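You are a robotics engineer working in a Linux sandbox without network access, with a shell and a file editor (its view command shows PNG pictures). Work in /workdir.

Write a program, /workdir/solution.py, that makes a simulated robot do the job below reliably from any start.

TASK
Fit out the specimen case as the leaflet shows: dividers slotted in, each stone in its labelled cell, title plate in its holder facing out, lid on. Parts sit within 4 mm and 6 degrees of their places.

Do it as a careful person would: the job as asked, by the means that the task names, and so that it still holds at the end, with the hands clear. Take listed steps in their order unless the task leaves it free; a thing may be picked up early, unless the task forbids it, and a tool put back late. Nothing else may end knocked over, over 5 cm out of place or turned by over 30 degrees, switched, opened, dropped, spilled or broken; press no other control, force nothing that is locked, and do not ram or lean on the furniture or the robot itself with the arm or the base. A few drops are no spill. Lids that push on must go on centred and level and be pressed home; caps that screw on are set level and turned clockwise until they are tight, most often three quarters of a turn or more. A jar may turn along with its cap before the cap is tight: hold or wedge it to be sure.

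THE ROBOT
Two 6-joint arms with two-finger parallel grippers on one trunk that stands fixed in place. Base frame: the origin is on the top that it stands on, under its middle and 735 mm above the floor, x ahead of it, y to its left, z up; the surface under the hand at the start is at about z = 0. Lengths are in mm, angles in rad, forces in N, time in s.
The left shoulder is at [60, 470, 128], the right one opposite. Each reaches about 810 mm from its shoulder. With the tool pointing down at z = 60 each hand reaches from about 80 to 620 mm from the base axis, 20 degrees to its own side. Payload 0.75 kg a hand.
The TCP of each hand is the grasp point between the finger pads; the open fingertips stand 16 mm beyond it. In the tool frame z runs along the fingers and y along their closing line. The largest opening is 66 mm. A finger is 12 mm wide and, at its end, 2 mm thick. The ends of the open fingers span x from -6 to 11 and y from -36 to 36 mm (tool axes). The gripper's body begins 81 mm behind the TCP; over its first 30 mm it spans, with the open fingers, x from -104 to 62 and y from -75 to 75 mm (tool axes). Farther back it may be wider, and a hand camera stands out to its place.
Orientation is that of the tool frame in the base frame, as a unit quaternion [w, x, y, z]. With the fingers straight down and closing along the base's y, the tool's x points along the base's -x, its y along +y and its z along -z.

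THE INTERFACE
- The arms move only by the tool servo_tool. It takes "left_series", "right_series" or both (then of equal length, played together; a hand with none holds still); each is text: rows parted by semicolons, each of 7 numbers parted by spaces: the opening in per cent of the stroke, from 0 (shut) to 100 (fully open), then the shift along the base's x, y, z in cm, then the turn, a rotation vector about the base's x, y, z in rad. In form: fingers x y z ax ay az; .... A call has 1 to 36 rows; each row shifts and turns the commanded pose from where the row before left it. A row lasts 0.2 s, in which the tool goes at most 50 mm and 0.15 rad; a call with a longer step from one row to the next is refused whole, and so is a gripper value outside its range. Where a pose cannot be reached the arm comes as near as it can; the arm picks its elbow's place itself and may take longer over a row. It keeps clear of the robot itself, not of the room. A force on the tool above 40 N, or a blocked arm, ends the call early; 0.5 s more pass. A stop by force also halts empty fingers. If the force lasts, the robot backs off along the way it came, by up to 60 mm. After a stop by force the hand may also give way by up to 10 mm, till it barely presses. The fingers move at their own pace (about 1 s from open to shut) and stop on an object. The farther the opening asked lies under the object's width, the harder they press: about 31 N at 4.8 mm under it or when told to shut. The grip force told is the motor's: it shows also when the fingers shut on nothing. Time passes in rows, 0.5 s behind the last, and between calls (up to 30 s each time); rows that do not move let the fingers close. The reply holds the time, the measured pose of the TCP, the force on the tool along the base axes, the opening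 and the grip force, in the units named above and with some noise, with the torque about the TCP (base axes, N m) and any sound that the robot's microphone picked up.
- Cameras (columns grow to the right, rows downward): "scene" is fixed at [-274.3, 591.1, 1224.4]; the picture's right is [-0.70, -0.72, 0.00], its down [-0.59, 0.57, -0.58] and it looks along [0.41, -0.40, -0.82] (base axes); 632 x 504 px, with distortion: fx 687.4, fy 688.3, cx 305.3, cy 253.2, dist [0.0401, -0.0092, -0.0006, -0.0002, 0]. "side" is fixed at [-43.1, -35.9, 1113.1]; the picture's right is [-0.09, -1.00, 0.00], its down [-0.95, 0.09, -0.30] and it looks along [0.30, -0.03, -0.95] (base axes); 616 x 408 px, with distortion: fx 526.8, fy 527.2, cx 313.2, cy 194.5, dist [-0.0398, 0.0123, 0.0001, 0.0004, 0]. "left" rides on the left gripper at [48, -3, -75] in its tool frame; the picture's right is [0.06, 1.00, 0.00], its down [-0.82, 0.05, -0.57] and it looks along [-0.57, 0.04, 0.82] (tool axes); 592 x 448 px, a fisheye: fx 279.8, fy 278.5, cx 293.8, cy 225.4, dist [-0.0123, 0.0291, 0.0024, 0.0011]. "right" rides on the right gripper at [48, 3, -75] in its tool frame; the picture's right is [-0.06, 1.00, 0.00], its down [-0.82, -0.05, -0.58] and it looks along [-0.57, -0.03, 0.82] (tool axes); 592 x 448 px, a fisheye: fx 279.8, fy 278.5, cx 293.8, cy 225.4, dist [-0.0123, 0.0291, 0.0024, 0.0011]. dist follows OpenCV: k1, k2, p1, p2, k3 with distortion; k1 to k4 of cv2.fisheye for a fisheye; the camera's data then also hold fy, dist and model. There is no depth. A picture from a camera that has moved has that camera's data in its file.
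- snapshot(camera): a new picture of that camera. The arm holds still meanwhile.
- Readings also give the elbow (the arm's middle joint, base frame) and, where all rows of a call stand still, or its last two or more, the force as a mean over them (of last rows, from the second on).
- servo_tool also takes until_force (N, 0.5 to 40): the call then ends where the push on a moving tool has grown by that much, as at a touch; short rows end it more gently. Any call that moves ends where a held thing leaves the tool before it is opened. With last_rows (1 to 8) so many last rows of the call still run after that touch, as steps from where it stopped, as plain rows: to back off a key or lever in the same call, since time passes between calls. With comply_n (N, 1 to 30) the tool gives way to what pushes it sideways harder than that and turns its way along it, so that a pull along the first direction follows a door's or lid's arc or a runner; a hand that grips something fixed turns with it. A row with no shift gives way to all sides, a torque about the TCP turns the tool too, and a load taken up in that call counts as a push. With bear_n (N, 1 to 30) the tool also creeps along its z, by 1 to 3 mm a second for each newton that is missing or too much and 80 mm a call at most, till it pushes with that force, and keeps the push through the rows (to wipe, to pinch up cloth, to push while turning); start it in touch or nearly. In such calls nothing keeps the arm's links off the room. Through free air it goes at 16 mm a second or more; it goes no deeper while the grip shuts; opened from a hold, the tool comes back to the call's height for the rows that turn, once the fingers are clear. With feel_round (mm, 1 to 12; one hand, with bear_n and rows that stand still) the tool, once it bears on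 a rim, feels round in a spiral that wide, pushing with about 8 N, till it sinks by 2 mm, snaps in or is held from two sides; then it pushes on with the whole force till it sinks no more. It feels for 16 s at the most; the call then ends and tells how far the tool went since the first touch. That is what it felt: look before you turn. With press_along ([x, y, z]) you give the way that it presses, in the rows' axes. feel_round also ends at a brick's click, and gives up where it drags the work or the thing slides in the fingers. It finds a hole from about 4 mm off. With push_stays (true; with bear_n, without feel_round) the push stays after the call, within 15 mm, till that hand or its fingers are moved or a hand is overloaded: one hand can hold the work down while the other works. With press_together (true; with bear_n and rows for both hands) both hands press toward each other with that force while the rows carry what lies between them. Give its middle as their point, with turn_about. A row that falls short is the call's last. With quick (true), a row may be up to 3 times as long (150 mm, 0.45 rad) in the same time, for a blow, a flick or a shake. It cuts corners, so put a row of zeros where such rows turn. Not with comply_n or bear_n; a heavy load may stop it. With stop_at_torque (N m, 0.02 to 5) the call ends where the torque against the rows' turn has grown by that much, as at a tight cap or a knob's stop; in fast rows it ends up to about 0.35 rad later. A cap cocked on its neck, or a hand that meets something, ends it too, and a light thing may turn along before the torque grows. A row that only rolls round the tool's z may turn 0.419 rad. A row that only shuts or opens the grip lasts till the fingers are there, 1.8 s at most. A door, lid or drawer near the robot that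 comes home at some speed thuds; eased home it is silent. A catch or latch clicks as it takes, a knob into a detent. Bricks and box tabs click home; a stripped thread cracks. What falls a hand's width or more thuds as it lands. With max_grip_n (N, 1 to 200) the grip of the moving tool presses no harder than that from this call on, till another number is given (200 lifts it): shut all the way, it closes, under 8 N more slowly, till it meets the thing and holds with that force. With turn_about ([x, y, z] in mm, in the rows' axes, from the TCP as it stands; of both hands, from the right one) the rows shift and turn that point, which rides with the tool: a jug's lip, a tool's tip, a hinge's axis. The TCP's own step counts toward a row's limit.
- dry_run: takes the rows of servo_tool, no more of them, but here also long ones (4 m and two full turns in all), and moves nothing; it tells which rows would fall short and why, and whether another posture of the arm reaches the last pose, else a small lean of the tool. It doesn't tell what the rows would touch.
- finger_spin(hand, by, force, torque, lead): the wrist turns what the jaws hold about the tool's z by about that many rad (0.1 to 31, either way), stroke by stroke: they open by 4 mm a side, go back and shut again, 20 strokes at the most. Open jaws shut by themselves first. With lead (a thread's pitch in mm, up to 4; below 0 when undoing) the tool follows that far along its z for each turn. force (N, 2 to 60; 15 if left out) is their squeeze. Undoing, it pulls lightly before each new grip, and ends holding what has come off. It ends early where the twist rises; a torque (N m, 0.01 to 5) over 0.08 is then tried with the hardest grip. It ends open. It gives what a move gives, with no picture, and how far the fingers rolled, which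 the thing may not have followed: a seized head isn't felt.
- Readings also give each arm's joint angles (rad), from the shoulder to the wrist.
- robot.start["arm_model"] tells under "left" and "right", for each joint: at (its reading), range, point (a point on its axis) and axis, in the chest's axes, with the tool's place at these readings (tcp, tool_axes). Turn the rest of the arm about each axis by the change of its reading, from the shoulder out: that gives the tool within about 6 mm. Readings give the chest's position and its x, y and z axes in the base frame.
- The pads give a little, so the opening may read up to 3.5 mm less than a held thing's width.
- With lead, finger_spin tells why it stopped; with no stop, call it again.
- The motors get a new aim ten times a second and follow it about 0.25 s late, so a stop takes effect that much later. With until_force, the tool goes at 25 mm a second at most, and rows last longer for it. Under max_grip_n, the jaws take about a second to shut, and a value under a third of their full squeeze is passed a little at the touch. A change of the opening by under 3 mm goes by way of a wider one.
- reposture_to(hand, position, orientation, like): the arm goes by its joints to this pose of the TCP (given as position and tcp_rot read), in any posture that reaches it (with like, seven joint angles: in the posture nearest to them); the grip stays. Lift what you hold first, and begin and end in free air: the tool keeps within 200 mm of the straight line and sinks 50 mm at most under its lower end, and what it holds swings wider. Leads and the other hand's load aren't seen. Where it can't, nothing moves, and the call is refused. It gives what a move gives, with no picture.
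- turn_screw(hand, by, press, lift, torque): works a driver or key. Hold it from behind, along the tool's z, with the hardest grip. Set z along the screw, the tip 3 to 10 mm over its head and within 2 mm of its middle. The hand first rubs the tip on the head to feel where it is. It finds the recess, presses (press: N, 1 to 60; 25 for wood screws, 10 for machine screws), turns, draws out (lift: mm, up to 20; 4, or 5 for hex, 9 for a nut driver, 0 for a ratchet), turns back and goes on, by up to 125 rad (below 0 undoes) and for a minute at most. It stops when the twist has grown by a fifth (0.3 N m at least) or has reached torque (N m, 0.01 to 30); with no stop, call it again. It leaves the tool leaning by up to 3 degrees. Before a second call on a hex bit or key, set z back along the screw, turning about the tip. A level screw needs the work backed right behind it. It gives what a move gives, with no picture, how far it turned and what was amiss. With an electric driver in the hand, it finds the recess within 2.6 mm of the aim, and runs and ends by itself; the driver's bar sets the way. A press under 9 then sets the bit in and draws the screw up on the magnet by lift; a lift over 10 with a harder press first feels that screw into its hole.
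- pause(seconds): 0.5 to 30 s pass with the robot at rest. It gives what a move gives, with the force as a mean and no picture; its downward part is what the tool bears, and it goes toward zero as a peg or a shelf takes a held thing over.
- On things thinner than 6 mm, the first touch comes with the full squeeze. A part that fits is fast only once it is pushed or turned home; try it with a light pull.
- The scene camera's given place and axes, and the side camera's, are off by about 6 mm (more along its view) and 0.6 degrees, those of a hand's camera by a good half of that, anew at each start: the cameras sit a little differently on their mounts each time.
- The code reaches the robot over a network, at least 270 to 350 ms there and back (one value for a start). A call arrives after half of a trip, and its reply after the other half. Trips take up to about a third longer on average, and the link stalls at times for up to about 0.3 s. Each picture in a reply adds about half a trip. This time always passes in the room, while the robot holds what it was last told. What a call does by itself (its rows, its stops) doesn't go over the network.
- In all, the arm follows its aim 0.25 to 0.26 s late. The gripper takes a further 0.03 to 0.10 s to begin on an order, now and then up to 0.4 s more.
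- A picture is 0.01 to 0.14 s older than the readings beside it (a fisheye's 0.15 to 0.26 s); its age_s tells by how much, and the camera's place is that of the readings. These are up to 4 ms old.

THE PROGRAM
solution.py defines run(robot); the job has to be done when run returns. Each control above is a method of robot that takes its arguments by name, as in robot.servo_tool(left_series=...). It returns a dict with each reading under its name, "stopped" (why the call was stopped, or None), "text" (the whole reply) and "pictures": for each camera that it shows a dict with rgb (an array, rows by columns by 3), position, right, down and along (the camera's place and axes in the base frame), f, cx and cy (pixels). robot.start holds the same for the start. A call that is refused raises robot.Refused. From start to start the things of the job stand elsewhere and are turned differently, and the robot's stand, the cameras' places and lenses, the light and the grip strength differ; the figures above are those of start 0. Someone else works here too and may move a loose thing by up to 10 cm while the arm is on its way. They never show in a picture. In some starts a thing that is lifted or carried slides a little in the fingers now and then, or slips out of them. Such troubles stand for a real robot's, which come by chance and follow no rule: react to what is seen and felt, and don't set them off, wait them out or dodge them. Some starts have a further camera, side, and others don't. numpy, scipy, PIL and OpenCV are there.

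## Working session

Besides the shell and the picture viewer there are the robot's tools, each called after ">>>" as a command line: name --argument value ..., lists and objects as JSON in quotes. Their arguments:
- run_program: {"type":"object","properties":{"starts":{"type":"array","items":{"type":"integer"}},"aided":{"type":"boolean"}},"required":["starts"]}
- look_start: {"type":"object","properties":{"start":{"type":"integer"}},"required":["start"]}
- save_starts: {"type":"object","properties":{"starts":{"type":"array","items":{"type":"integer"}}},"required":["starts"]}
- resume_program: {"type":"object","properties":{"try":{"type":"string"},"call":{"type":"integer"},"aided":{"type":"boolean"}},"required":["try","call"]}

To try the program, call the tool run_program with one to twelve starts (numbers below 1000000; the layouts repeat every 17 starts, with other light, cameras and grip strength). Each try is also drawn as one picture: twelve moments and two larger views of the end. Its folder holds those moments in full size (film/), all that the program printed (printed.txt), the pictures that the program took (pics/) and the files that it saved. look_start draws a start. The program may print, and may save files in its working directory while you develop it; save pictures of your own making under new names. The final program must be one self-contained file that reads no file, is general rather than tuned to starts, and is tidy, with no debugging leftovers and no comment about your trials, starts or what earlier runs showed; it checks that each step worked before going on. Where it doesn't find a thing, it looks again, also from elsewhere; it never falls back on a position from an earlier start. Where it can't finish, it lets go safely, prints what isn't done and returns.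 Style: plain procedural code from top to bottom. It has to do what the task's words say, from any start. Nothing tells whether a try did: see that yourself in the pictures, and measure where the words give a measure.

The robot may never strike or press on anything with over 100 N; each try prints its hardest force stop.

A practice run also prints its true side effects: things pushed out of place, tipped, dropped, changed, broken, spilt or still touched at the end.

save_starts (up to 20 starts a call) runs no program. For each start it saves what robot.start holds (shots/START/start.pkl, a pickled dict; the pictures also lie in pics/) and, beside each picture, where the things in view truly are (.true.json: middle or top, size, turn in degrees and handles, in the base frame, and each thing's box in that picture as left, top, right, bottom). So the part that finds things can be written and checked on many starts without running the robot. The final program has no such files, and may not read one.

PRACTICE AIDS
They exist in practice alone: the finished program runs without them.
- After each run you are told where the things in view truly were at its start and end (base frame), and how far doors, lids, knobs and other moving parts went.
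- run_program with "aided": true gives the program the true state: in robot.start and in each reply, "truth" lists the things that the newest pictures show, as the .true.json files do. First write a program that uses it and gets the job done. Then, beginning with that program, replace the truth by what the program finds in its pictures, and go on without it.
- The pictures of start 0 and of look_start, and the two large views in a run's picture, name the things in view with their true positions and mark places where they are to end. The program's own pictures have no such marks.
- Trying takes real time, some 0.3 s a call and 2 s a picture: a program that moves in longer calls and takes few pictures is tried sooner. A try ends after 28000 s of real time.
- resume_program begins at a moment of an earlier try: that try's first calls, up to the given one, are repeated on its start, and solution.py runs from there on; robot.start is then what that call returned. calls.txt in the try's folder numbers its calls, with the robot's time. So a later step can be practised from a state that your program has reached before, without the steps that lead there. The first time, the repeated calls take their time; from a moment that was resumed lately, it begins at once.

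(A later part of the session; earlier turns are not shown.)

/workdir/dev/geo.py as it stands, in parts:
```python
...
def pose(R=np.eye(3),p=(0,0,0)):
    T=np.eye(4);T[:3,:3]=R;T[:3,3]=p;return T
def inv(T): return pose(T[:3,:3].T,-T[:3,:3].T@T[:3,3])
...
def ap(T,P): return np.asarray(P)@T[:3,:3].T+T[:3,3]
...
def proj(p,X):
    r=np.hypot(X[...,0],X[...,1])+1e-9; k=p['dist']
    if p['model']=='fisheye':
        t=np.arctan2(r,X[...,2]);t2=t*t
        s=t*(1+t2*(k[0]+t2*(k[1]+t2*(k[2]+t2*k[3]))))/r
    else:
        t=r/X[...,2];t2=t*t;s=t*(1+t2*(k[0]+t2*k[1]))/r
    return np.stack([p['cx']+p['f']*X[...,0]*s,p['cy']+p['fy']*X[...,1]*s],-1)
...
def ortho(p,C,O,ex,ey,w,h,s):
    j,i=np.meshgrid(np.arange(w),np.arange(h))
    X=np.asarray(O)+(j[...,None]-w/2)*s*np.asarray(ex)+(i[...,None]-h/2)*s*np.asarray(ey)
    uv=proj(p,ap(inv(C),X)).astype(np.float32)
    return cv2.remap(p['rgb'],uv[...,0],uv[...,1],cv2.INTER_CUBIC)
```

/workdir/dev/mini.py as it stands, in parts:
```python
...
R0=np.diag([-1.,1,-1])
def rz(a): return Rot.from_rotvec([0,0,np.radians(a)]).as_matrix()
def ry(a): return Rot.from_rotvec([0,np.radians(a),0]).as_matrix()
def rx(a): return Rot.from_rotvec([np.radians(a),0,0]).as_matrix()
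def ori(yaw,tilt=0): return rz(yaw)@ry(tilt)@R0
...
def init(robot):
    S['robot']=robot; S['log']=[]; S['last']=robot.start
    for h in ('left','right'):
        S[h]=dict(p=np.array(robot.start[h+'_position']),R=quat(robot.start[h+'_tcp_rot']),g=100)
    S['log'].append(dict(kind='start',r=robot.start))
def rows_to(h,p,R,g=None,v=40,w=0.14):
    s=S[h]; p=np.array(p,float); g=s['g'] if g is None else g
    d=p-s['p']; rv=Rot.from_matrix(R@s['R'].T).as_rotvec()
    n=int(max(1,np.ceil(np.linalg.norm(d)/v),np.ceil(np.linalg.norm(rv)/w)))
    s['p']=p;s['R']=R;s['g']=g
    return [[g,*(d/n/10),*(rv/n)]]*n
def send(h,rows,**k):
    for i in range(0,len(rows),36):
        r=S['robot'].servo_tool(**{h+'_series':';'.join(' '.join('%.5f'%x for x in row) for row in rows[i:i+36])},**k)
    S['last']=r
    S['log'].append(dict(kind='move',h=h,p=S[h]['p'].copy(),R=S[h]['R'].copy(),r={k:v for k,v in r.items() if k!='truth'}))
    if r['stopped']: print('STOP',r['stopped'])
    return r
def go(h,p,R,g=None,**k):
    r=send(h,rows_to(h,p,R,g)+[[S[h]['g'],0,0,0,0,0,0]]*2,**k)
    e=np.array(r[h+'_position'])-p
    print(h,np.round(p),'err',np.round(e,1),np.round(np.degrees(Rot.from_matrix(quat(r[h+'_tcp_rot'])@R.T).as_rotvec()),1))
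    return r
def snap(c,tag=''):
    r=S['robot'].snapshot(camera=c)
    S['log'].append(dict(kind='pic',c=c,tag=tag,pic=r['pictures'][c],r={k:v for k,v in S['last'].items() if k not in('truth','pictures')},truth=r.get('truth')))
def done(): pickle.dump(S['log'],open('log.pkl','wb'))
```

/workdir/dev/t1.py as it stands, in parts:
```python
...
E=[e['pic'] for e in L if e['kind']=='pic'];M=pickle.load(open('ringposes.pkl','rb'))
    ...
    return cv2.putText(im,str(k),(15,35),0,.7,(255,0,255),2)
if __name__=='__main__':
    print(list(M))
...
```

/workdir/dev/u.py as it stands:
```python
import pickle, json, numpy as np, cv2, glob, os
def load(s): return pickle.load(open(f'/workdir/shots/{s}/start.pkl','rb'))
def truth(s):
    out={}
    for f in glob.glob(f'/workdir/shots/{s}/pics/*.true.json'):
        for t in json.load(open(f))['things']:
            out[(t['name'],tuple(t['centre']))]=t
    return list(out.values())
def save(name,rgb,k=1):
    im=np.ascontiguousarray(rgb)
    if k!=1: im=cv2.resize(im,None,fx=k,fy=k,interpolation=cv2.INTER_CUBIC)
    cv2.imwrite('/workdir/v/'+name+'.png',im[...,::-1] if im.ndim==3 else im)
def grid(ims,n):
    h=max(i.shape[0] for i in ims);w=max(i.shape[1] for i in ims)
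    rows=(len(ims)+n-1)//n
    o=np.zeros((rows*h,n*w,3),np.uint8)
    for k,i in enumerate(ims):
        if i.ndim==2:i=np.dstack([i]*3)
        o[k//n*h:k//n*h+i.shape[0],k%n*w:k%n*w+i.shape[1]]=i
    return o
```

View /workdir/v/a.png

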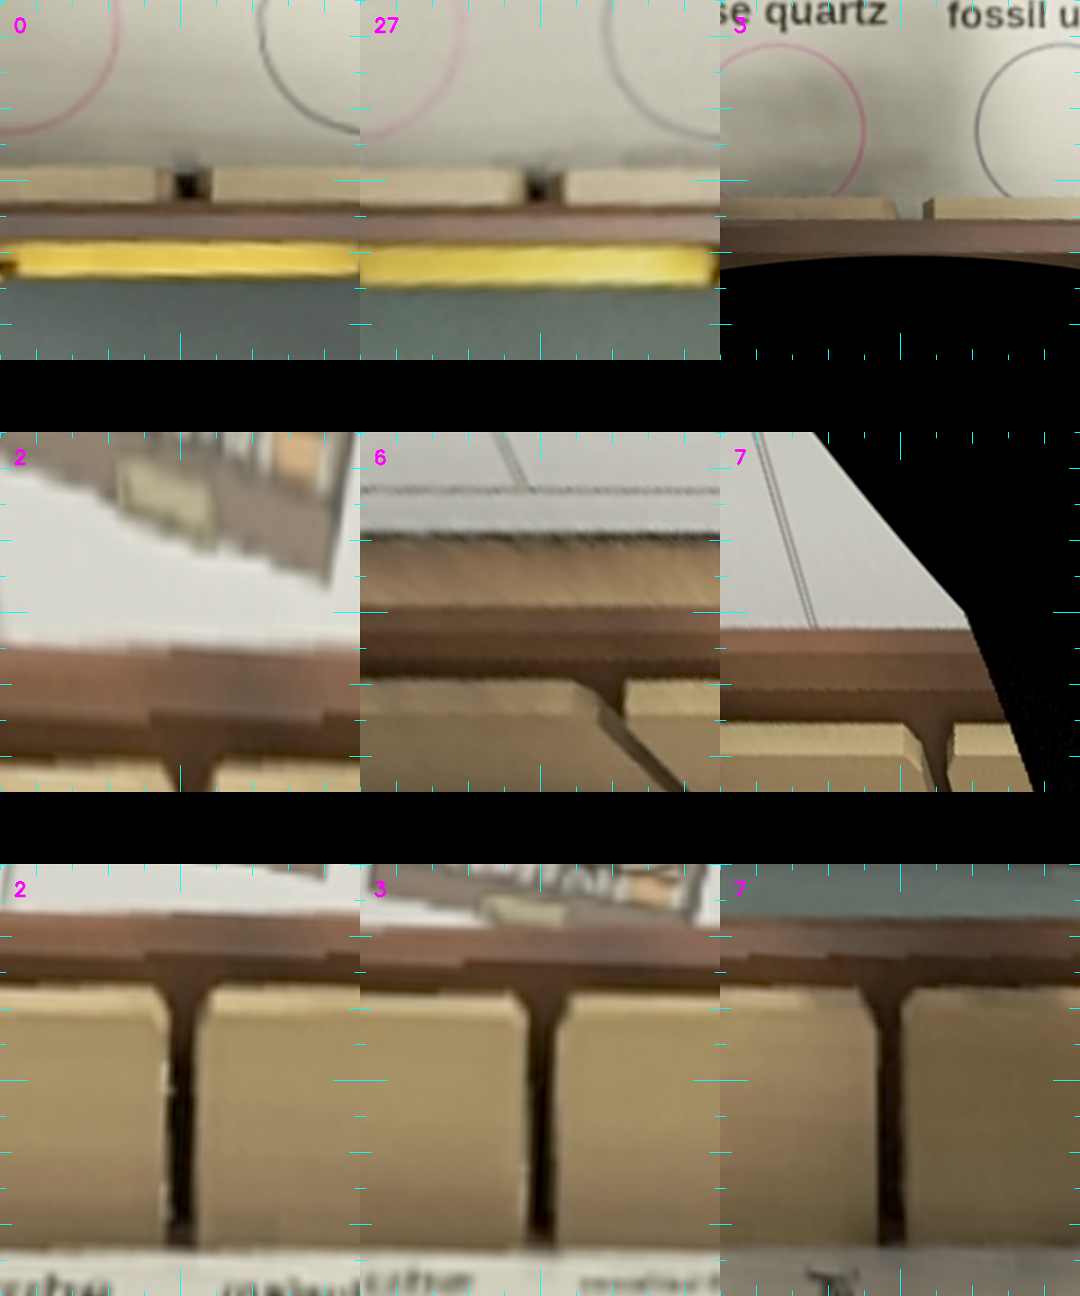

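```bash
cd /workdir/dev; cat > t2.py <<'E'
from t1 import *
from scipy.signal import find_peaks
from scipy.ndimage import gaussian_filter1d
def section(axis,sign,u0,u1,along,ks,name):
    S=12;im=np.full((int(62*S),int((u1-u0)*S),3),255,np.uint8)
    for a in range(int(u0),int(u1)):
        if a%5==0: cv2.line(im,(int((a-u0)*S),0),(int((a-u0)*S),im.shape[0]),(220,220,220));cv2.putText(im,str(a),(int((a-u0)*S)-10,12),0,.4,(0,0,0))
    for z in range(-5,57,5):
        cv2.line(im,(0,int((55-z)*S)),(im.shape[1],int((55-z)*S)),(220,220,220));cv2.putText(im,str(z),(0,int((55-z)*S)),0,.4,(0,0,0))
    d=np.eye(3)[axis]*sign;t=np.eye(3)[1-axis]
    for k in ks:
        c=inv(M[k])[:3,3];cu=c@d;cz=c[2]
        mid=np.array([(u0+u1)/2,25])-[cu,cz];a0=np.arctan2(mid[1],mid[0]);D=np.linalg.norm(mid)
        a=a0+np.arange(-35,35,.05)/D
        X=(cu+np.cos(a)*D)[:,None,None]*d+(cz+np.sin(a)*D)[:,None,None]*np.array([0,0,1])+np.array(along)[None,:,None]*t
        uv=proj(E[k],ap(M[k],X));g=(E[k]['rgb']/255.)@[.33,.34,.33]
        vis=(uv[...,0]>0)&(uv[...,0]<591)&(uv[...,1]>0)&(uv[...,1]<447)
        g=map_coordinates(g,[uv[...,1],uv[...,0]],order=3,mode='nearest').mean(1)
        dg=gaussian_filter1d(g,3,order=1)/(g+.05)
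        for i in find_peaks(abs(dg),height=.004,prominence=.003)[0]:
            if not vis[i].all(): continue
            p=[np.array([cu+np.cos(a[i])*r-u0,55-(cz+np.sin(a[i])*r)])*S*16 for r in (D-60,D+60)]
            col=[(255,0,0),(0,160,0),(0,0,255),(200,0,200),(0,170,170),(200,150,0),(0,0,0),(120,120,120)][ks.index(k)%8]
            cv2.line(im,tuple(p[0].astype(int).tolist()),tuple(p[1].astype(int).tolist()),col,1,cv2.LINE_AA,4)
    return im
if __name__=='__main__':
  save('a',np.hstack([section(0,-1,80,112,np.linspace(45,55,21),[0,3,4,27,25,6],'f'),section(0,1,88,120,np.linspace(10,30,21),[0,2,3,27,6,7],'b'),section(1,1,113,145,np.linspace(-20,10,21),[0,2,6,7,27,25],'l')]))
E
python3 t2.py
```

```text
(no output)
```

View /workdir/v/a.png

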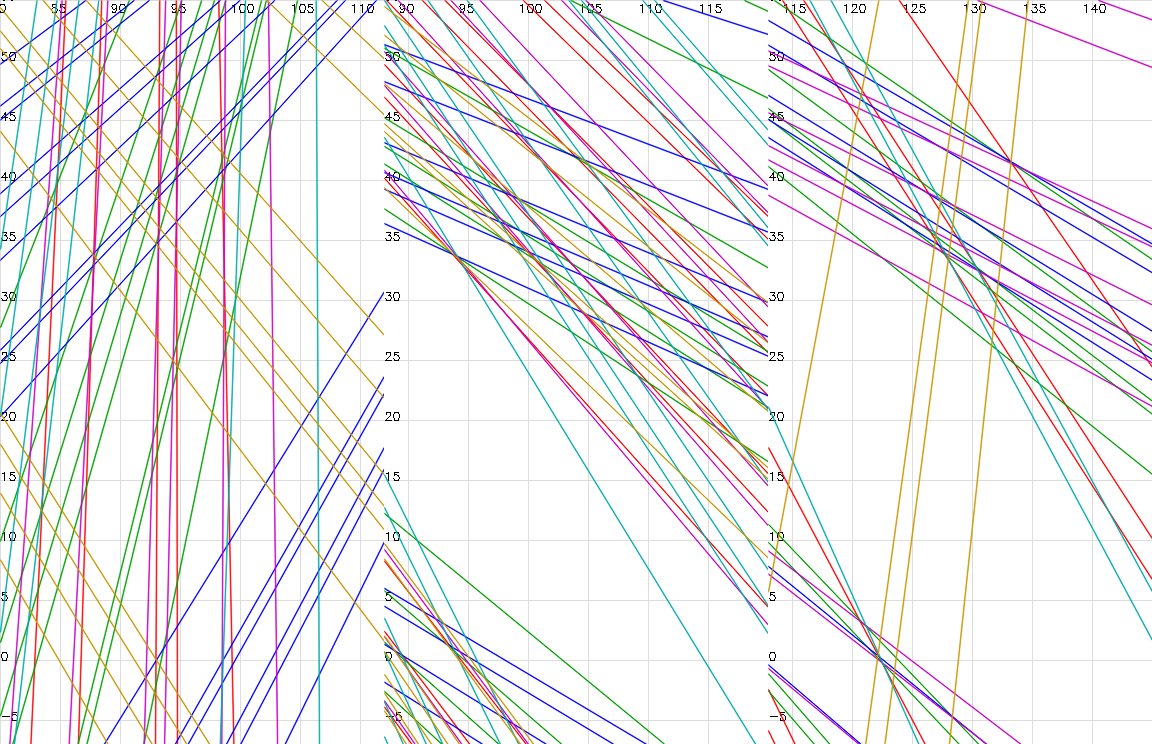

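```bash
cd /workdir
cat > dev/kin.py <<'E'
import numpy as np
from scipy.spatial.transform import Rotation as Rot
def Rx(a): c,s=np.cos(a),np.sin(a);return np.array([[1,0,0],[0,c,-s],[0,s,c]])
def Ry(a): c,s=np.cos(a),np.sin(a);return np.array([[c,0,s],[0,1,0],[-s,0,c]])
def Rz(a): c,s=np.cos(a),np.sin(a);return np.array([[c,-s,0],[s,c,0],[0,0,1]])
SH={'left':np.array([60,470,128.]),'right':np.array([60,-470,128.])}
TOOL=199.7;L1=np.hypot(60,300);A1=np.arctan2(60,300);L2=300.
def fk(h,q):
    A=Rz(q[0])@Ry(q[1]);B=A@Ry(q[2]-np.pi/2);R=B@Rx(q[3])@Ry(q[4])@Rx(q[5])@Ry(np.pi/2)
    T=np.eye(4);T[:3,:3]=R;T[:3,3]=SH[h]+A@[60,0,300]+B[:,0]*L2+R[:,2]*TOOL;return T
def ik(h,T):
    w=T[:3,3]-T[:3,2]*TOOL-SH[h];d=np.linalg.norm(w)
    if d>603:return None
    q0=np.arctan2(w[1],w[0]);bend=np.arccos((d*d-L1*L1-L2*L2)/(2*L1*L2))
    q1=np.arctan2(np.hypot(w[0],w[1]),w[2])-np.arctan2(L2*np.sin(bend),L1+L2*np.cos(bend))-A1;q2=bend+A1
    W=(Rz(q0)@Ry(q1+q2-np.pi/2)).T@T[:3,:3]@Ry(-np.pi/2)
    return np.array([q0,q1,q2,np.arctan2(W[1,0],-W[2,0]),np.arccos(np.clip(W[0,0],-1,1)),np.arctan2(W[0,1],W[0,2])])
def qread(h,r):
    q=np.array(r[h+'_joint angles'])[[0,1,3,4,5,6]]
    return q*[-1,1,1,-1,1,-1] if h=='left' else q
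E
cat dev/kin.py dev/mini.py > solution.py; cat >> solution.py <<'E'
def run(robot):
    init(robot)
    rng=np.random.default_rng(int(robot.start['left_position'][0]*10))
    case=[t for t in robot.start['truth'] if 'case' in t['name']][0]['centre']
    park={'left':[200,330,230],'right':[200,-330,230]}
    for h in ('left','right'):
        r=robot.reposture_to(hand=h,position=park[h],orientation=[0,0,1,0])
        print(r['text'][-400:]); S[h].update(p=np.array(park[h],float),R=R0.copy()); S['last']=r
        S['log'].append(dict(kind='move',h=h,p=S[h]['p'].copy(),R=S[h]['R'].copy(),r={k:v for k,v in r.items() if k!='truth'}))
    for h in ('right','left'):
        sg=1 if h=='right' else -1
        def goq(q,g=None):
            T0=np.eye(4);T0[:3,:3]=S[h]['R'];T0[:3,3]=S[h]['p'];q0=ik(h,T0)
            T1=fk(h,q);n=int(max(2,np.ceil(np.linalg.norm(T1[:3,3]-T0[:3,3])/35),np.ceil(abs(q-q0).sum()/.2)))
            rows=[]
            for i in range(1,n+1):
                T=fk(h,q0+(q-q0)*i/n);rows+=rows_to(h,T[:3,3],T[:3,:3],g,49,.149)
            r=send(h,rows+[[S[h]['g'],0,0,0,0,0,0]])
            if 'reach' in r['text'] or 'short' in r['text']: print('SHORT',r['text'][-300:])
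        for k in range(14):
            while True:
                yaw=sg*rng.uniform(-50,130);R=rx(rng.uniform(-25,25))@ry(rng.uniform(-25,25))@ori(yaw)
                z=rng.uniform(115,220);back=rz(yaw)@[rng.uniform(-70,10),rng.uniform(-60,60),0]
                T=np.eye(4);T[:3,:3]=R;T[:3,3]=[case[0]+back[0],case[1]+back[1],z]
                q=ik(h,T)
                if q is None or q[2]<.6 or q[4]>2.0 or T[0,3]>430 or R[0,2]<-.2: continue
                c=T[:3,3]+R@[48,0,-75];a=R@[-.3,0,.95];hit=c-a*(c[2]-20)/a[2]
                if np.hypot(hit[0]-case[0],hit[1]-case[1])<60: break
            goq(q,[100,100,100,60,30,6][k%6]);snap(h)
            dq=rng.choice([-1,1],6)*np.array([.02,.025,.035,.04,.04,.04])
            goq(q+dq)
            if k%2==0: snap(h)
            goq(q)
            if k%2==0: snap(h)
            if k%4==1:
                r=robot.pause(seconds=3);S['log'].append(dict(kind='pause',h=h,p=S[h]['p'].copy(),R=S[h]['R'].copy(),r={k:v for k,v in r.items() if k!='truth'}))
        for k in range(6):
            T=np.eye(4);T[:3,:3]=ori(sg*rng.uniform(-60,90));T[:3,3]=[rng.uniform(220,450),-sg*rng.uniform(200,480),rng.uniform(110,250)]
            q=ik(h,T);goq(q,100);goq(q+rng.choice([-1,1],6)*np.array([.02,.025,.035,.04,.04,.04]))
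        go(h,park[h],R0)
    done()
E
```

```text
(no output)
```

>>> run_program --starts '[0,1,8]' --aided true

```text
start 0: the program ran to its end; ended at 303 s after 176 calls; force stops 0; side effects: none; picture: runs/005_start0/film.png
truly, at the start (base frame, mm): specimen case middle [397.0, 0.0, 35.0], turned -90.0 degrees; short divider middle [520.0, -300.0, 22.0], turned -90.0 degrees; short divider middle [480.0, -300.0, 22.0], turned -90.0 degrees; short divider middle [440.0, -300.0, 22.0], turned -90.0 degrees; long divider middle [250.0, 295.0, 22.0], turned -90.0 degrees; long divider middle [305.0, 295.0, 22.0], turned -90.0 degrees; amethyst cluster middle [227.0, -268.0, 23.0], turned -27.0 degrees; pyrite cube middle [429.0, -516.0, 13.0], turned -108.0 degrees; malachite pebble middle [393.0, -181.0, 20.0], turned 89.0 degrees; quartz crystal middle [171.0, -3.0, 10.0], turned -170.0 degrees; jasper pebble middle [296.0, -396.0, 21.0], turned -148.0 degrees; fossil ammonite middle [242.0, -517.0, 8.0], turned -178.0 degrees; sodalite stone middle [378.0, -260.0, 22.0], turned -168.0 degrees; sulphur lump middle [235.0, 1.0, 22.0], turned -3.0 degrees; obsidian stone middle [130.0, -205.0, 11.0], turned -28.0 degrees; rose quartz middle [115.0, -344.0, 13.0], turned 49.0 degrees
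truly, at the end (base frame, mm): specimen case middle [397.0, 0.0, 35.0], turned -90.0 degrees; short divider middle [520.0, -300.0, 22.0], turned -90.0 degrees; short divider middle [480.0, -300.0, 22.0], turned -90.0 degrees; short divider middle [440.0, -300.0, 22.0], turned -90.0 degrees; long divider middle [250.0, 295.0, 22.0], turned -90.0 degrees; long divider middle [305.0, 295.0, 22.0], turned -90.0 degrees; amethyst cluster middle [227.0, -268.0, 23.0], turned -27.0 degrees; pyrite cube middle [429.0, -516.0, 13.0], turned -108.0 degrees; malachite pebble middle [393.0, -181.0, 20.0], turned 89.0 degrees; quartz crystal middle [171.0, -3.0, 10.0], turned -170.0 degrees; jasper pebble middle [296.0, -396.0, 21.0], turned -148.0 degrees; fossil ammonite middle [242.0, -517.0, 8.0], turned -178.0 degrees; sodalite stone middle [378.0, -260.0, 22.0], turned -168.0 degrees; sulphur lump middle [235.0, 1.0, 22.0], turned -3.0 degrees; obsidian stone middle [130.0, -205.0, 11.0], turned -28.0 degrees; rose quartz middle [115.0, -344.0, 13.0], turned 49.0 degrees
ion: [339.2, -243.3, 228.1]
right_tcp_rot: [-0.01, -0.003, 1.0, -0.006]
right_wrist_force: [-1.8, -0.8, -3.2]
right_wrist_torque: [0.06, -0.09, -0.03]
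right_gripper_width: 65.9
right_grip_force: 0.2
right_joint angles: [0.681, 0.016, 0.0, 1.552, 0.002, 1.597, 0.675]
right_elbow: [110.0, -430.0, 427.1]
chest position: [0.2, 0.1, 128.0]
chest axes: [[1.0, 0.0, 0.0], [0.0, 1.0, 0.0], [0.0, 0.0, 1.0]]
ition: [201.9, -329.6, 228.1]
right_tcp_rot: [-0.004, -0.002, 1.0, -0.003]
right_wrist_force: [4.5, 2.8, 2.9]
right_wrist_torque: [0.06, -0.15, 0.08]
right_gripper_width: 65.9
right_grip_force: 0.1
right_joint angles: [0.777, -0.522, 0.0, 2.059, 0.003, 1.616, 0.773]
right_elbow: [-10.1, -538.9, 417.9]
chest position: [0.2, 0.1, 128.0]
chest axes: [[1.0, 0.0, 0.0], [0.0, 1.0, 0.0], [0.0, 0.0, 1.0]]
right [ 200 -330  230] err [ 0.9  0.2 -0.5] [-0.6  0.3 -0.8]
left [200 330 230] err [ 0.3 -1.7 -2.3] [0.3 0.7 0. ]

start 1: the program ran to its end; ended at 300 s after 176 calls; force stops 0; side effects: none; picture: runs/005_start1/film.png
truly, at the start (base frame, mm): specimen case middle [397.0, 50.0, 35.0], turned -90.0 degrees; short divider middle [520.0, -250.0, 22.0], turned -90.0 degrees; short divider middle [480.0, -250.0, 22.0], turned -90.0 degrees; short divider middle [440.0, -250.0, 22.0], turned -90.0 degrees; long divider middle [250.0, 345.0, 22.0], turned -90.0 degrees; long divider middle [305.0, 345.0, 22.0], turned -90.0 degrees; amethyst cluster middle [573.0, -294.0, 14.0], turned 139.0 degrees; pyrite cube middle [306.0, -255.0, 22.0], turned -120.0 degrees; malachite pebble middle [179.0, 126.0, 10.0], turned 82.0 degrees; quartz crystal middle [263.0, -443.0, 10.0], turned 85.0 degrees; jasper pebble middle [364.0, -307.0, 21.0], turned -89.0 degrees; fossil ammonite middle [147.0, -172.0, 8.0], turned 36.0 degrees; sodalite stone middle [378.0, -210.0, 22.0], turned -168.0 degrees; sulphur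 lump middle [275.0, -121.0, 22.0], turned -79.0 degrees; obsidian stone middle [280.0, -200.0, 20.0], turned -75.0 degrees; rose quartz middle [90.0, -306.0, 13.0], turned -56.0 degrees
truly, at the end (base frame, mm): specimen case middle [397.0, 50.0, 35.0], turned -90.0 degrees; short divider middle [520.0, -250.0, 22.0], turned -90.0 degrees; short divider middle [480.0, -250.0, 22.0], turned -90.0 degrees; short divider middle [440.0, -250.0, 22.0], turned -90.0 degrees; long divider middle [250.0, 345.0, 22.0], turned -90.0 degrees; long divider middle [305.0, 345.0, 22.0], turned -90.0 degrees; amethyst cluster middle [573.0, -294.0, 14.0], turned 139.0 degrees; pyrite cube middle [306.0, -255.0, 22.0], turned -120.0 degrees; malachite pebble middle [179.0, 126.0, 10.0], turned 82.0 degrees; quartz crystal middle [263.0, -443.0, 10.0], turned 85.0 degrees; jasper pebble middle [364.0, -307.0, 21.0], turned -89.0 degrees; fossil ammonite middle [147.0, -172.0, 8.0], turned 36.0 degrees; sodalite stone middle [378.0, -210.0, 22.0], turned -168.0 degrees; sulphur lump middle [275.0, -121.0, 22.0], turned -79.0 degrees; obsidian stone middle [280.0, -200.0, 20.0], turned -75.0 degrees; rose quartz middle [90.0, -306.0, 13.0], turned -56.0 degrees
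on: [338.9, -92.2, 249.3]
right_tcp_rot: [-0.008, -0.005, 1.0, -0.008]
right_wrist_force: [-1.6, -1.8, -1.7]
right_wrist_torque: [0.02, -0.05, -0.08]
right_gripper_width: 66.0
right_grip_force: 0.1
right_joint angles: [0.934, 0.45, 0.0, 0.864, 0.003, 1.852, 0.923]
right_elbow: [170.1, -321.9, 372.1]
chest position: [-0.0, -0.1, 127.9]
chest axes: [[1.0, 0.0, 0.0], [0.0, 1.0, 0.0], [0.0, 0.0, 1.0]]
ion: [199.7, -328.7, 227.5]
right_tcp_rot: [-0.006, -0.001, 1.0, -0.003]
right_wrist_force: [2.8, 5.1, 3.7]
right_wrist_torque: [-0.07, 0.09, -0.13]
right_gripper_width: 66.0
right_grip_force: 0.0
right_joint angles: [0.787, -0.524, 0.0, 2.061, 0.003, 1.618, 0.785]
right_elbow: [-9.0, -539.9, 418.2]
chest position: [-0.0, -0.1, 127.9]
chest axes: [[1.0, 0.0, 0.0], [0.0, 1.0, 0.0], [0.0, 0.0, 1.0]]
right [ 200 -330  230] err [ 1.   2.4 -4.3] [-0.5  0.5 -0.6]
left [200 330 230] err [ 0.2  1.  -1.8] [ 0.5  0.5 -0.2]

start 8: the program ran to its end; ended at 310 s after 176 calls; force stops 0; side effects: none; picture: runs/005_start8/film.png
truly, at the start (base frame, mm): specimen case middle [397.0, -50.0, 35.0], turned -90.0 degrees; short divider middle [520.0, -350.0, 22.0], turned -90.0 degrees; short divider middle [480.0, -350.0, 22.0], turned -90.0 degrees; short divider middle [440.0, -350.0, 22.0], turned -90.0 degrees; long divider middle [250.0, 245.0, 22.0], turned -90.0 degrees; long divider middle [305.0, 245.0, 22.0], turned -90.0 degrees; amethyst cluster middle [137.0, -112.0, 14.0], turned -102.0 degrees; pyrite cube middle [446.0, -228.0, 22.0], turned -86.0 degrees; malachite pebble middle [100.0, -282.0, 11.0], turned -83.0 degrees; quartz crystal middle [207.0, -271.0, 10.0], turned -95.0 degrees; jasper pebble middle [231.0, -547.0, 12.0],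 turned -37.0 degrees; fossil ammonite middle [161.0, -187.0, 8.0], turned -60.0 degrees; sodalite stone middle [378.0, -310.0, 22.0], turned -168.0 degrees; sulphur lump middle [248.0, -11.0, 22.0], turned -172.0 degrees; obsidian stone middle [399.0, -378.0, 20.0], turned 32.0 degrees; rose quartz middle [676.0, -310.0, 13.0], turned 4.0 degrees
truly, at the end (base frame, mm): specimen case middle [397.0, -50.0, 35.0], turned -90.0 degrees; short divider middle [520.0, -350.0, 22.0], turned -90.0 degrees; short divider middle [480.0, -350.0, 22.0], turned -90.0 degrees; short divider middle [440.0, -350.0, 22.0], turned -90.0 degrees; long divider middle [250.0, 245.0, 22.0], turned -90.0 degrees; long divider middle [305.0, 245.0, 22.0], turned -90.0 degrees; amethyst cluster middle [137.0, -112.0, 14.0], turned -102.0 degrees; pyrite cube middle [446.0, -228.0, 22.0], turned -86.0 degrees; malachite pebble middle [100.0, -282.0, 11.0], turned -83.0 degrees; quartz crystal middle [207.0, -271.0, 10.0], turned -95.0 degrees; jasper pebble middle [231.0, -547.0, 12.0], turned -37.0 degrees; fossil ammonite middle [161.0, -187.0, 8.0], turned -60.0 degrees; sodalite stone middle [378.0, -310.0, 22.0], turned -168.0 degrees; sulphur lump middle [248.0, -11.0, 22.0], turned -172.0 degrees; obsidian stone middle [399.0, -378.0, 20.0], turned 32.0 degrees; rose quartz middle [676.0, -310.0, 13.0], turned 4.0 degrees
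tion: [342.5, -341.8, 269.9]
right_tcp_rot: [-0.008, -0.001, 1.0, -0.004]
right_wrist_force: [0.0, 0.2, 0.6]
right_wrist_torque: [-0.04, 0.0, -0.01]
right_gripper_width: 66.0
right_grip_force: 0.1
right_joint angles: [0.426, -0.143, 0.0, 1.593, -0.002, 1.71, 0.424]
right_elbow: [75.0, -462.9, 432.9]
chest position: [-0.1, -0.2, 128.0]
chest axes: [[1.0, 0.0, 0.0], [0.0, 1.0, 0.0], [0.0, 0.0, 1.0]]
osition: [201.7, -331.2, 228.0]
right_tcp_rot: [-0.005, -0.002, 1.0, -0.005]
right_wrist_force: [4.6, 2.0, 4.7]
right_wrist_torque: [-0.13, 0.02, 0.1]
right_gripper_width: 66.0
right_grip_force: 0.1
right_joint angles: [0.777, -0.524, 0.0, 2.061, 0.0, 1.62, 0.773]
right_elbow: [-10.0, -538.8, 418.2]
chest position: [-0.1, -0.2, 128.0]
chest axes: [[1.0, 0.0, 0.0], [0.0, 1.0, 0.0], [0.0, 0.0, 1.0]]
right [ 200 -330  230] err [ 0.5 -0.9 -3. ] [-0.6  0.5 -0.5]
left [200 330 230] err [-3.8  5.9 -5. ] [ 0.7  0.6 -0.1]
```

```bash
cd /workdir; ls -lt --time-style=full-iso runs/*/log.pkl runs/*/solution.py
```

```text
-rw-r--r-- 1 agent agent 48285004 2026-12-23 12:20:10.182116927 +0000 runs/005_start8/log.pkl
-rw-r--r-- 1 agent agent 48284893 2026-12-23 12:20:03.858116624 +0000 runs/005_start1/log.pkl
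-rw-r--r-- 1 agent agent 48284627 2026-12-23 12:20:00.550116466 +0000 runs/005_start0/log.pkl
-rw-r--r-- 1 agent agent     5534 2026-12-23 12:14:30.812435189 +0000 runs/005_start1/solution.py
-rw-r--r-- 1 agent agent     5534 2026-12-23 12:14:30.651491229 +0000 runs/005_start0/solution.py
-rw-r--r-- 1 agent agent     5534 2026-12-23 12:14:30.297977032 +0000 runs/005_start8/solution.py
-rw-r--r-- 1 agent agent 32860933 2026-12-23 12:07:51.702081623 +0000 runs/004_start0/log.pkl
-rw-r--r-- 1 agent agent     3073 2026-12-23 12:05:10.954192746 +0000 runs/004_start0/solution.py
-rw-r--r-- 1 agent agent  5105371 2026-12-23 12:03:46.086069881 +0000 runs/003_start0/log.pkl
-rw-r--r-- 1 agent agent     1689 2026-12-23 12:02:47.101431049 +0000 runs/003_start0/solution.py
```

```bash
cd /workdir/dev; cat > t3.py <<'E'
from u import *
from geo import *
from kin import *
np.set_printoptions(suppress=True,linewidth=200)
def quat(q): return Rot.from_quat([q[1],q[2],q[3],q[0]]).as_matrix()
def grav(h,q,mu=(.8,.6,.9),cz=95):
    def U(q):
        A=Rz(q[0])@Ry(q[1]);B=A@Ry(q[2]-np.pi/2);T=fk(h,q);e=A@[60,0,300]
        return mu[0]*e[2]*.65+mu[1]*(e[2]+B[2,0]*150)+mu[2]*(T[2,3]-T[2,2]*(TOOL-cz)-T[2,0]*15)
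    return np.array([(U(q+1e-5*d)-U(q))/1e-5 for d in np.eye(6)])*-9.81e-3
if __name__=='__main__':
  for s in (0,1,8):
    L=pickle.load(open(f'../runs/005_start{s}/log.pkl','rb'))
    for h in ('right','left'):
        D=[];prev=None;fe=[]
        for e in L:
            if e['kind'] in('move','pause') and e['h']==h:
                qc=ik(h,pose(e['R'],e['p']));qm=qread(h,e['r'])
                fe.append(fk(h,qm)[:3,3]-e['r'][h+'_position'])
                if e['kind']=='pause': 
                    if s==0: print('creep',((qm-pm)*1e3).round(0),((prev-pm)*1e3).round(0))
                    continue
                if prev is not None: D.append((qc-qm,np.sign(qc-prev)*(abs(qc-prev)>.015),grav(h,qm),abs(qc-prev)))
                prev=qc;pm=qm
        e,sg,g,dq=[np.array(x) for x in zip(*D)]
        print(s,h,'fk err',np.mean(fe,0).round(2),np.std(fe,0).round(2))
        for i in range(6):
            m=(sg[:,i]!=0)
            A=np.c_[sg[m,i],g[m,i],np.ones(m.sum()),sg[m,i]*abs(g[m,i])];x=np.linalg.lstsq(A,e[m,i]*1e3,rcond=1e-4)[0]
            A2=A[:,[0,1]];x2=np.linalg.lstsq(A2,e[m,i]*1e3,rcond=1e-4)[0]
            r=e[m,i]*1e3-A2@x2; small=dq[m,i]<.041
            print('  ',i,x.round(2),(e[m,i]*1e3-A@x).std().round(2),'|',x2.round(2),r.std().round(2),'small',(r*sg[m,i])[small].mean().round(2),r[small].std().round(2),'g',g[m,i].min().round(1),g[m,i].max().round(1))
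E
python3 t3.py
```

```text
creep [ 0.  1.  1.  0. -1.  0.] [ -8. -10.  -3.   4.  -1.   3.]
creep [ 2. -1. -2.  0.  0.  0.] [  4. -31. -23.  10.   3.  -9.]
creep [ 0.  1.  4. -1.  2.  0.] [-5. -6. -2. -2. -3. -6.]
creep [ 0.  0. -4.  0. -1.  0.] [  6. -29. -27.  -4.  -2.  -3.]
0 right fk err [ 0.2   0.27 -0.17] [0.3  0.26 0.41]
   0 [ 4.01  0.   -0.75  0.  ] 1.77 | [3.99 0.  ] 1.77 small -0.08 1.85 g -0.0 -0.0
   1 [ 1.82 -2.46 -2.92  1.27] 3.05 | [10.75 -2.84] 3.66 small -0.11 3.53 g 1.7 8.6
   2 [  1.97 -11.6   34.84   1.83] 5.75 | [ 8.95 -2.17] 5.82 small -0.03 6.1 g 3.4 3.9
   3 [  3.1  -14.51   0.68  -1.05] 2.46 | [  3.   -14.77] 2.46 small -0.15 2.31 g -0.4 0.2
   4 [ 1.65  0.86 -3.16  1.35] 3.87 | [  1.43 -11.74] 4.09 small 0.4 4.37 g -0.1 0.4
   5 [ 6.68 19.22  0.21 12.23] 3.36 | [ 6.99 24.65] 3.37 small -0.44 3.35 g -0.1 0.1
creep [-2.  2. -1.  0.  0.  0.] [ -5.  -7. -14.   5.  -9.   1.]
creep [ 0.  0. -3.  0. -2. -2.] [  5. -12. -15.  -0.  -7.  -9.]
creep [ 0.  2.  2.  0.  0. -2.] [-7. -7. -5. -4. -3. -9.]
creep [ 2. -2. -2.  0.  0.  0.] [  6. -26. -31.   2.   9.  -3.]
0 left fk err [ 0.22 -0.26 -0.18] [0.28 0.24 0.4 ]
   0 [ 5.45  0.   -0.42  0.  ] 2.53 | [5.46 0.  ] 2.53 small 0.48 2.55 g -0.0 -0.0
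   1 [ 6.12 -3.42  4.04  0.72] 3.17 | [10.73 -2.85] 3.82 small -0.3 4.05 g 1.7 8.7
   2 [  0.36   9.89 -45.07   1.97] 4.97 | [ 7.35 -2.48] 5.21 small -0.39 5.28 g 3.3 3.9
   3 [ 2.39 -9.53  0.1  -0.68] 2.33 | [ 2.27 -9.5 ] 2.33 small 0.24 2.34 g -0.4 0.3
   4 [  0.71 -17.45  -0.13  -1.23] 3.47 | [  0.52 -17.86] 3.48 small -0.22 3.31 g 0.0 0.4
   5 [  7.25  13.65  -1.41 -55.13] 3.74 | [ 6.86 63.02] 3.79 small -0.02 3.67 g -0.0 0.0
1 right fk err [ 0.28  0.18 -0.21] [0.26 0.21 0.4 ]
   0 [ 3.69  0.   -0.62  0.  ] 2.9 | [3.75 0.  ] 2.9 small -0.18 2.42 g -0.0 -0.0
   1 [ 4.38 -2.35 -3.94  1.01] 3.19 | [11.6  -2.85] 3.79 small 0.02 3.84 g 1.7 8.6
   2 [-7.97 -7.08 16.27  4.2 ] 5.33 | [ 7.73 -2.74] 5.4 small 0.29 5.48 g 3.3 3.9
   3 [ 2.12 -9.94  0.03  5.01] 2.5 | [  2.82 -10.91] 2.54 small -0.4 2.49 g -0.3 0.3
   4 [ 1.49 -1.55 -0.04  4.42] 3.88 | [ 2.53 -2.07] 3.92 small 0.17 4.07 g 0.0 0.4
   5 [ 4.98 -0.6  -1.46 56.96] 3.89 | [  6.23 -12.76] 3.99 small -0.15 3.88 g -0.0 0.1
1 left fk err [ 0.21 -0.29 -0.16] [0.29 0.28 0.42]
   0 [ 5.2   0.   -0.69  0.  ] 2.02 | [5.21 0.  ] 2.02 small -0.21 1.96 g -0.0 -0.0
   1 [ 2.7  -2.3  -3.51  1.23] 3.84 | [10.95 -2.76] 4.4 small -0.33 3.96 g 1.6 8.4
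   2 [ 10.93   6.88 -34.09  -0.98] 5.92 | [ 7.41 -2.61] 6.02 small -1.26 6.2 g 3.3 3.8
   3 [  3.07 -12.82   0.49  -2.66] 2.67 | [  2.75 -13.43] 2.69 small 0.09 2.63 g -0.3 0.4
   4 [ 1.58 -9.81  0.51  2.82] 4.63 | [ 2.06 -8.54] 4.65 small -0.03 4.3 g -0.2 0.5
   5 [  7.15   3.79  -2.16 -51.78] 3.61 | [  6.49 -27.53] 3.72 small -0.6 3.33 g -0.0 0.1
8 right fk err [ 0.23  0.22 -0.18] [0.31 0.27 0.41]
   0 [ 4.8   0.   -0.37  0.  ] 2.27 | [4.76 0.  ] 2.27 small 0.23 2.29 g -0.0 -0.0
   1 [ 3.67 -3.44  2.39  1.21] 3.05 | [11.74 -3.06] 3.77 small 0.09 3.56 g 1.6 8.6
   2 [ 5.07 -8.88 25.31 -0.05] 5.03 | [ 4.96 -1.79] 5.11 small -0.45 5.14 g 3.2 3.8
   3 [  2.68 -13.13   1.06  -1.43] 2.15 | [  2.47 -11.1 ] 2.18 small 0.25 2.25 g -0.3 0.3
   4 [  0.28 -12.56  -1.26  11.69] 3.62 | [  1.35 -20.05] 3.77 small 0.14 3.74 g -0.2 0.3
   5 [  3.91 -30.01   0.41  32.16] 3.2 | [  4.62 -35.87] 3.25 small -0.94 2.88 g -0.1 0.0
8 left fk err [ 0.06 -0.29 -0.25] [0.35 0.29 0.43]
   0 [ 5.03  0.   -1.77  0.  ] 3.42 | [5.26 0.  ] 3.43 small 0.23 2.63 g -0.0 -0.0
   1 [ 3.83 -2.84  1.42  1.08] 4.68 | [11.45 -2.66] 5.39 small -0.29 5.41 g 1.3 8.8
   2 [16.31 -4.7   6.38 -2.11] 9.13 | [ 8.49 -2.98] 9.14 small -1.31 9.91 g 3.3 3.9
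   3 [ 0.62 -8.1   0.76  6.71] 2.69 | [  1.68 -10.21] 2.81 small -0.38 2.7 g -0.4 0.3
   4 [ 0.82  0.8  -0.72  1.1 ] 6.1 | [ 0.96 -2.02] 6.1 small 0.64 6.37 g -0.0 0.4
   5 [  3.27 -38.97  -2.12  45.59] 3.88 | [  4.1  -50.94] 3.95 small 0.37 3.39 g -0.0 0.0
```

```bash
cd /workdir/dev; cat > t4.py <<'E'
from t3 import *
def jac(h,q):
    T=fk(h,q);J=np.zeros((6,6))
    for i in range(6):
        T2=fk(h,q+1e-5*np.eye(6)[i]);J[:3,i]=(T2[:3,3]-T[:3,3])/1e-5;J[3:,i]=Rot.from_matrix(T2[:3,:3]@T[:3,:3].T).as_rotvec()/1e-5
    return J
if __name__=='__main__':
    L=pickle.load(open(f'../runs/005_start0/log.pkl','rb'));h='right';prev=None;n=0
    for e in L:
        if e['kind'] in('move',) and e['h']==h:
            r=e['r'];qc=ik(h,pose(e['R'],e['p']));qm=qread(h,r)
            if prev is not None and n<30:
                n+=1;sg=np.sign(qc-prev);g=grav(h,qm);J=jac(h,qm)
                tau=J.T@np.r_[np.array(r[h+'_wrist_force'])*1e-3,r[h+'_wrist_torque']]
                res=(qc-qm)*1e3-sg*[4.5,11,8,3,2,6]+g*[0,2.85,2.4,12,12,0]
                print(''.join('+' if x>0 else '-' for x in sg),'e',((qc-qm)*1e3).round(0),'tau',tau.round(2),'res',res.round(0),'cart',(J@res*[1e-3,1e-3,1e-3,1,1,1]).round(1),qm[2].round(1))
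            prev=qc
E
python3 t4.py
```

```text
++---+ e [  1. -13. -19.  -3.  -2.   8.] tau [-0.25  1.91  4.77 -0.17  3.56 -0.14] res [-3. -0. -2.  2.  2.  2.] cart [ 1.2 -0.9  0.6  1.   2.1 -5.2] 1.0
-++-+- e [ -5.  -7. -10.  -4.  10.  -4.] tau [ 0.41 -2.14 -1.83  0.26 -0.72  0.18] res [-0.  6. -9.  1. 10.  2.] cart [-0.1  0.1 -0.7 -4.4  4.9 -2.6] 1.0
+--+-+ e [ -1. -32. -15.   4.  -7.   2.] tau [ 0.03  2.81  2.52 -0.17  1.01 -0.18] res [-5.  3.  2.  3. -3. -4.] cart [ 2.  -1.4 -2.4 -0.9  2.7 -1.5] 1.0
--+++- e [ -5. -39.   9.  10.  -7. -11.] tau [-1.46 -0.91 -4.43 -0.01 -3.74  0.16] res [-0. -6. 10.  4. -7. -5.] cart [-1.  -0.1  0.1  5.  -0.2  2.6] 1.0
+--++- e [  3. -35. -13.   8.  -0.  -9.] tau [-0.57  1.9   0.26 -0.37 -0.77  0.15] res [-1. -2.  4.  1.  0. -3.] cart [-0.4 -0.8 -0.1 -0.   1.7  1.7] 1.0
-++--+ e [ -8. -10.  -3.   4.  -1.   3.] tau [-0.14 -1.73 -1.73  0.26 -0.6  -0.12] res [-3.  1. -2.  4.  3. -3.] cart [ 0.5 -0.7  0.3  1.5  3.4  0.7] 1.0
+++--+ e [  5. -12.   4.  -7.  -4.  10.] tau [ 0.01 -2.31 -1.87  0.06 -0.45 -0.12] res [ 0. -1.  5. -3.  1.  4.] cart [-0.3 -1.2 -1.2 -5.1  0.9 -3.7] 1.1
++++++ e [ 2. -8. -1.  3. -1.  4.] tau [ 0.33 -1.88 -1.64 -0.   -0.41 -0.16] res [-3.  3. -1.  1. -1. -2.] cart [ 1.2 -0.4 -1.5 -0.6  1.5 -1.1] 1.1
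------ e [ -6. -33. -24.   0.  -3.  -8.] tau [ 0.15  2.55  1.32  0.21 -0.02  0.19] res [-2.  0. -8.  4.  1. -2.] cart [ 0.9  1.2  2.1  7.1  0.3 -0.4] 1.1
--++-+ e [ -6. -30.  -6.   0.   0.   6.] tau [ 0.47 -0.62 -4.35  0.07 -3.31 -0.16] res [-2.  3. -5. -2.  4.  0.] cart [ 1.2 -0.3 -0.1 -2.5 -0.6 -1.4] 1.2
+---++ e [  2. -34. -20.  -3.  -1.   8.] tau [ 0.4   2.94  1.88  0.17  0.1  -0.12] res [-3. -1. -3.  1. -1.  2.] cart [ 1.4  0.2  1.6  5.3 -2.1 -5.1] 1.2
-+++-- e [ -6. -12.   5.   6.  -9. -11.] tau [-0.1  -1.95 -1.44 -0.02 -0.2   0.1 ] res [-2. -1.  6.  4. -5. -5.] cart [-0.2 -0.3 -1.2  2.5  2.6  2.2] 1.2
+-+--- e [  4. -35.  -1.  -0.  -6.  -5.] tau [ 0.14  1.07 -1.89 -0.03 -1.88  0.08] res [-1. -3.  1.  3.  0.  1.] cart [-0.1 -0.3  1.3  3.2  1.2 -2.1] 1.3
++-++- e [  1.  -8. -22.   5.   2.  -7.] tau [-0.34  1.62  4.36  0.08  2.66  0.07] res [-4.  2. -4.  1.  4. -1.] cart [ 1.7 -0.9  0.1 -1.2  1.9 -3.4] 1.3
--+--+ e [ -3. -33.   1.  -6.  -5.  12.] tau [ 0.68 -0.76 -4.11 -0.02 -2.74 -0.1 ] res [ 1. -1.  3. -3.  2.  6.] cart [-0.5 -0.7 -0.5 -2.8  0.5 -3.7] 1.3
-+-+++ e [ -5. -12. -16.   8.   1.   9.] tau [ 1.94  1.46  4.43 -0.27  3.2  -0.15] res [-0. -0.  1.  0.  0.  3.] cart [-0.2 -0.2 -0.3 -1.5  2.2 -3.1] 1.1
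-++--+ e [ -2. -10.   2.   5.  -7.   7.] tau [-0.04 -2.13 -2.08  0.39 -0.66 -0.11] res [ 3.  2.  3.  4. -4.  1.] cart [-1.6  1.4 -1.8  1.   4.  -0.2] 1.1
+--++- e [  4. -31. -23.  10.   3.  -9.] tau [-0.02  2.73  1.62 -0.42 -0.07  0.1 ] res [-0.  3. -6.  2.  2. -3.] cart [0.4 0.9 0.4 2.9 0.2 2.8] 1.1
+-+--+ e [  4. -33.  -4.  -1.  -1.   9.] tau [-0.99  0.35 -2.52 -0.16 -2.35 -0.07] res [-0.  0. -3.  1.  4.  3.] cart [-0.1  0.   0.7 -0.6  2.3 -2.1] 1.2
---+++ e [ -5. -33. -18.   6.  -3.   7.] tau [ 0.56  3.05  2.04 -0.21  0.26 -0.18] res [-0.  0. -1.  2. -2.  1.] cart [ 0.3  0.6  0.4  3.  -0.4 -1.3] 1.2
+++--- e [ 4. -8.  1. -1. -5. -7.] tau [-0.13 -2.1  -1.94  0.28 -0.6   0.14] res [-0.  3.  2.  1.  0. -1.] cart [-0.4 -0.4 -2.3 -3.8  3.9  1.2] 1.2
+-+--+ e [  6. -36.  -1. -12. -10.  14.] tau [-0.2   0.16 -2.68 -0.04 -1.92 -0.03] res [ 2. -3. -0. -7. -3.  8.] cart [ 0.6  0.5  2.   3.4 -6.4 -4.1] 1.3
--+++- e [ -4. -31.  -6.  -1.   4.   2.] tau [-0.28 -0.57 -3.82 -0.01 -2.66  0.08] res [ 1.  1. -5. -2.  6.  8.] cart [ 0.1  0.1  0.6 -2.1  2.3 -6.3] 1.4
++---+ e [  4.  -8. -20.  -6.  -6.  12.] tau [-0.53  0.81  3.95 -0.15  2.71 -0.08] res [-0.  3. -3. -1.  1.  6.] cart [ 0.7  0.2 -0.4  0.4  1.5 -5.9] 1.4
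-+-++- e [ -5.  -8. -21.   4.   5.  -6.] tau [ 0.87  2.22  4.51 -0.04  3.4   0.13] res [-0.  4. -4.  0.  5.  0.] cart [ 0.1 -0.2 -0.9 -3.7  2.9  0.3] 0.8
+++-+- e [  4. -15.  11.   0.  -6.  -6.] tau [-0.19 -1.88 -1.24  0.11 -0.27  0.13] res [-0. -3. 12.  3. -7.  0.] cart [-0.7 -0.4 -2.  -0.2  3.5 -1.2] 0.8
---+-+ e [ -3. -35. -22.   4.   1.   9.] tau [-0.22  3.15  1.31 -0.36 -0.39 -0.1 ] res [ 2. -1. -5.  0.  4.  3.] cart [-0.8  0.4  2.   1.  -0.1 -0.7] 0.8
+-+--+ e [  6. -35.  -1.  -6.  -3.  13.] tau [-0.68  0.05 -3.66 -0.18 -2.67 -0.1 ] res [ 1. -2. -0. -1.  3.  7.] cart [-0.7 -0.   0.8 -0.   1.9 -4.9] 1.3
+--+-+ e [  3. -31. -23.   4.  -6.   9.] tau [-0.89  2.85  2.13 -0.51  0.73 -0.22] res [-2.  2. -6.  2.  0.  3.] cart [ 1.2  0.9  1.1  4.8  1.6 -5. ] 1.3
-++-+- e [-5. -6. -2. -2. -3. -6.] tau [ 0.26 -2.04 -1.91  0.29 -0.8   0.19] res [-1.  5. -1.  3. -1.  0.] cart [ 0.2  0.4 -2.4 -1.   3.8 -1.5] 1.3
```

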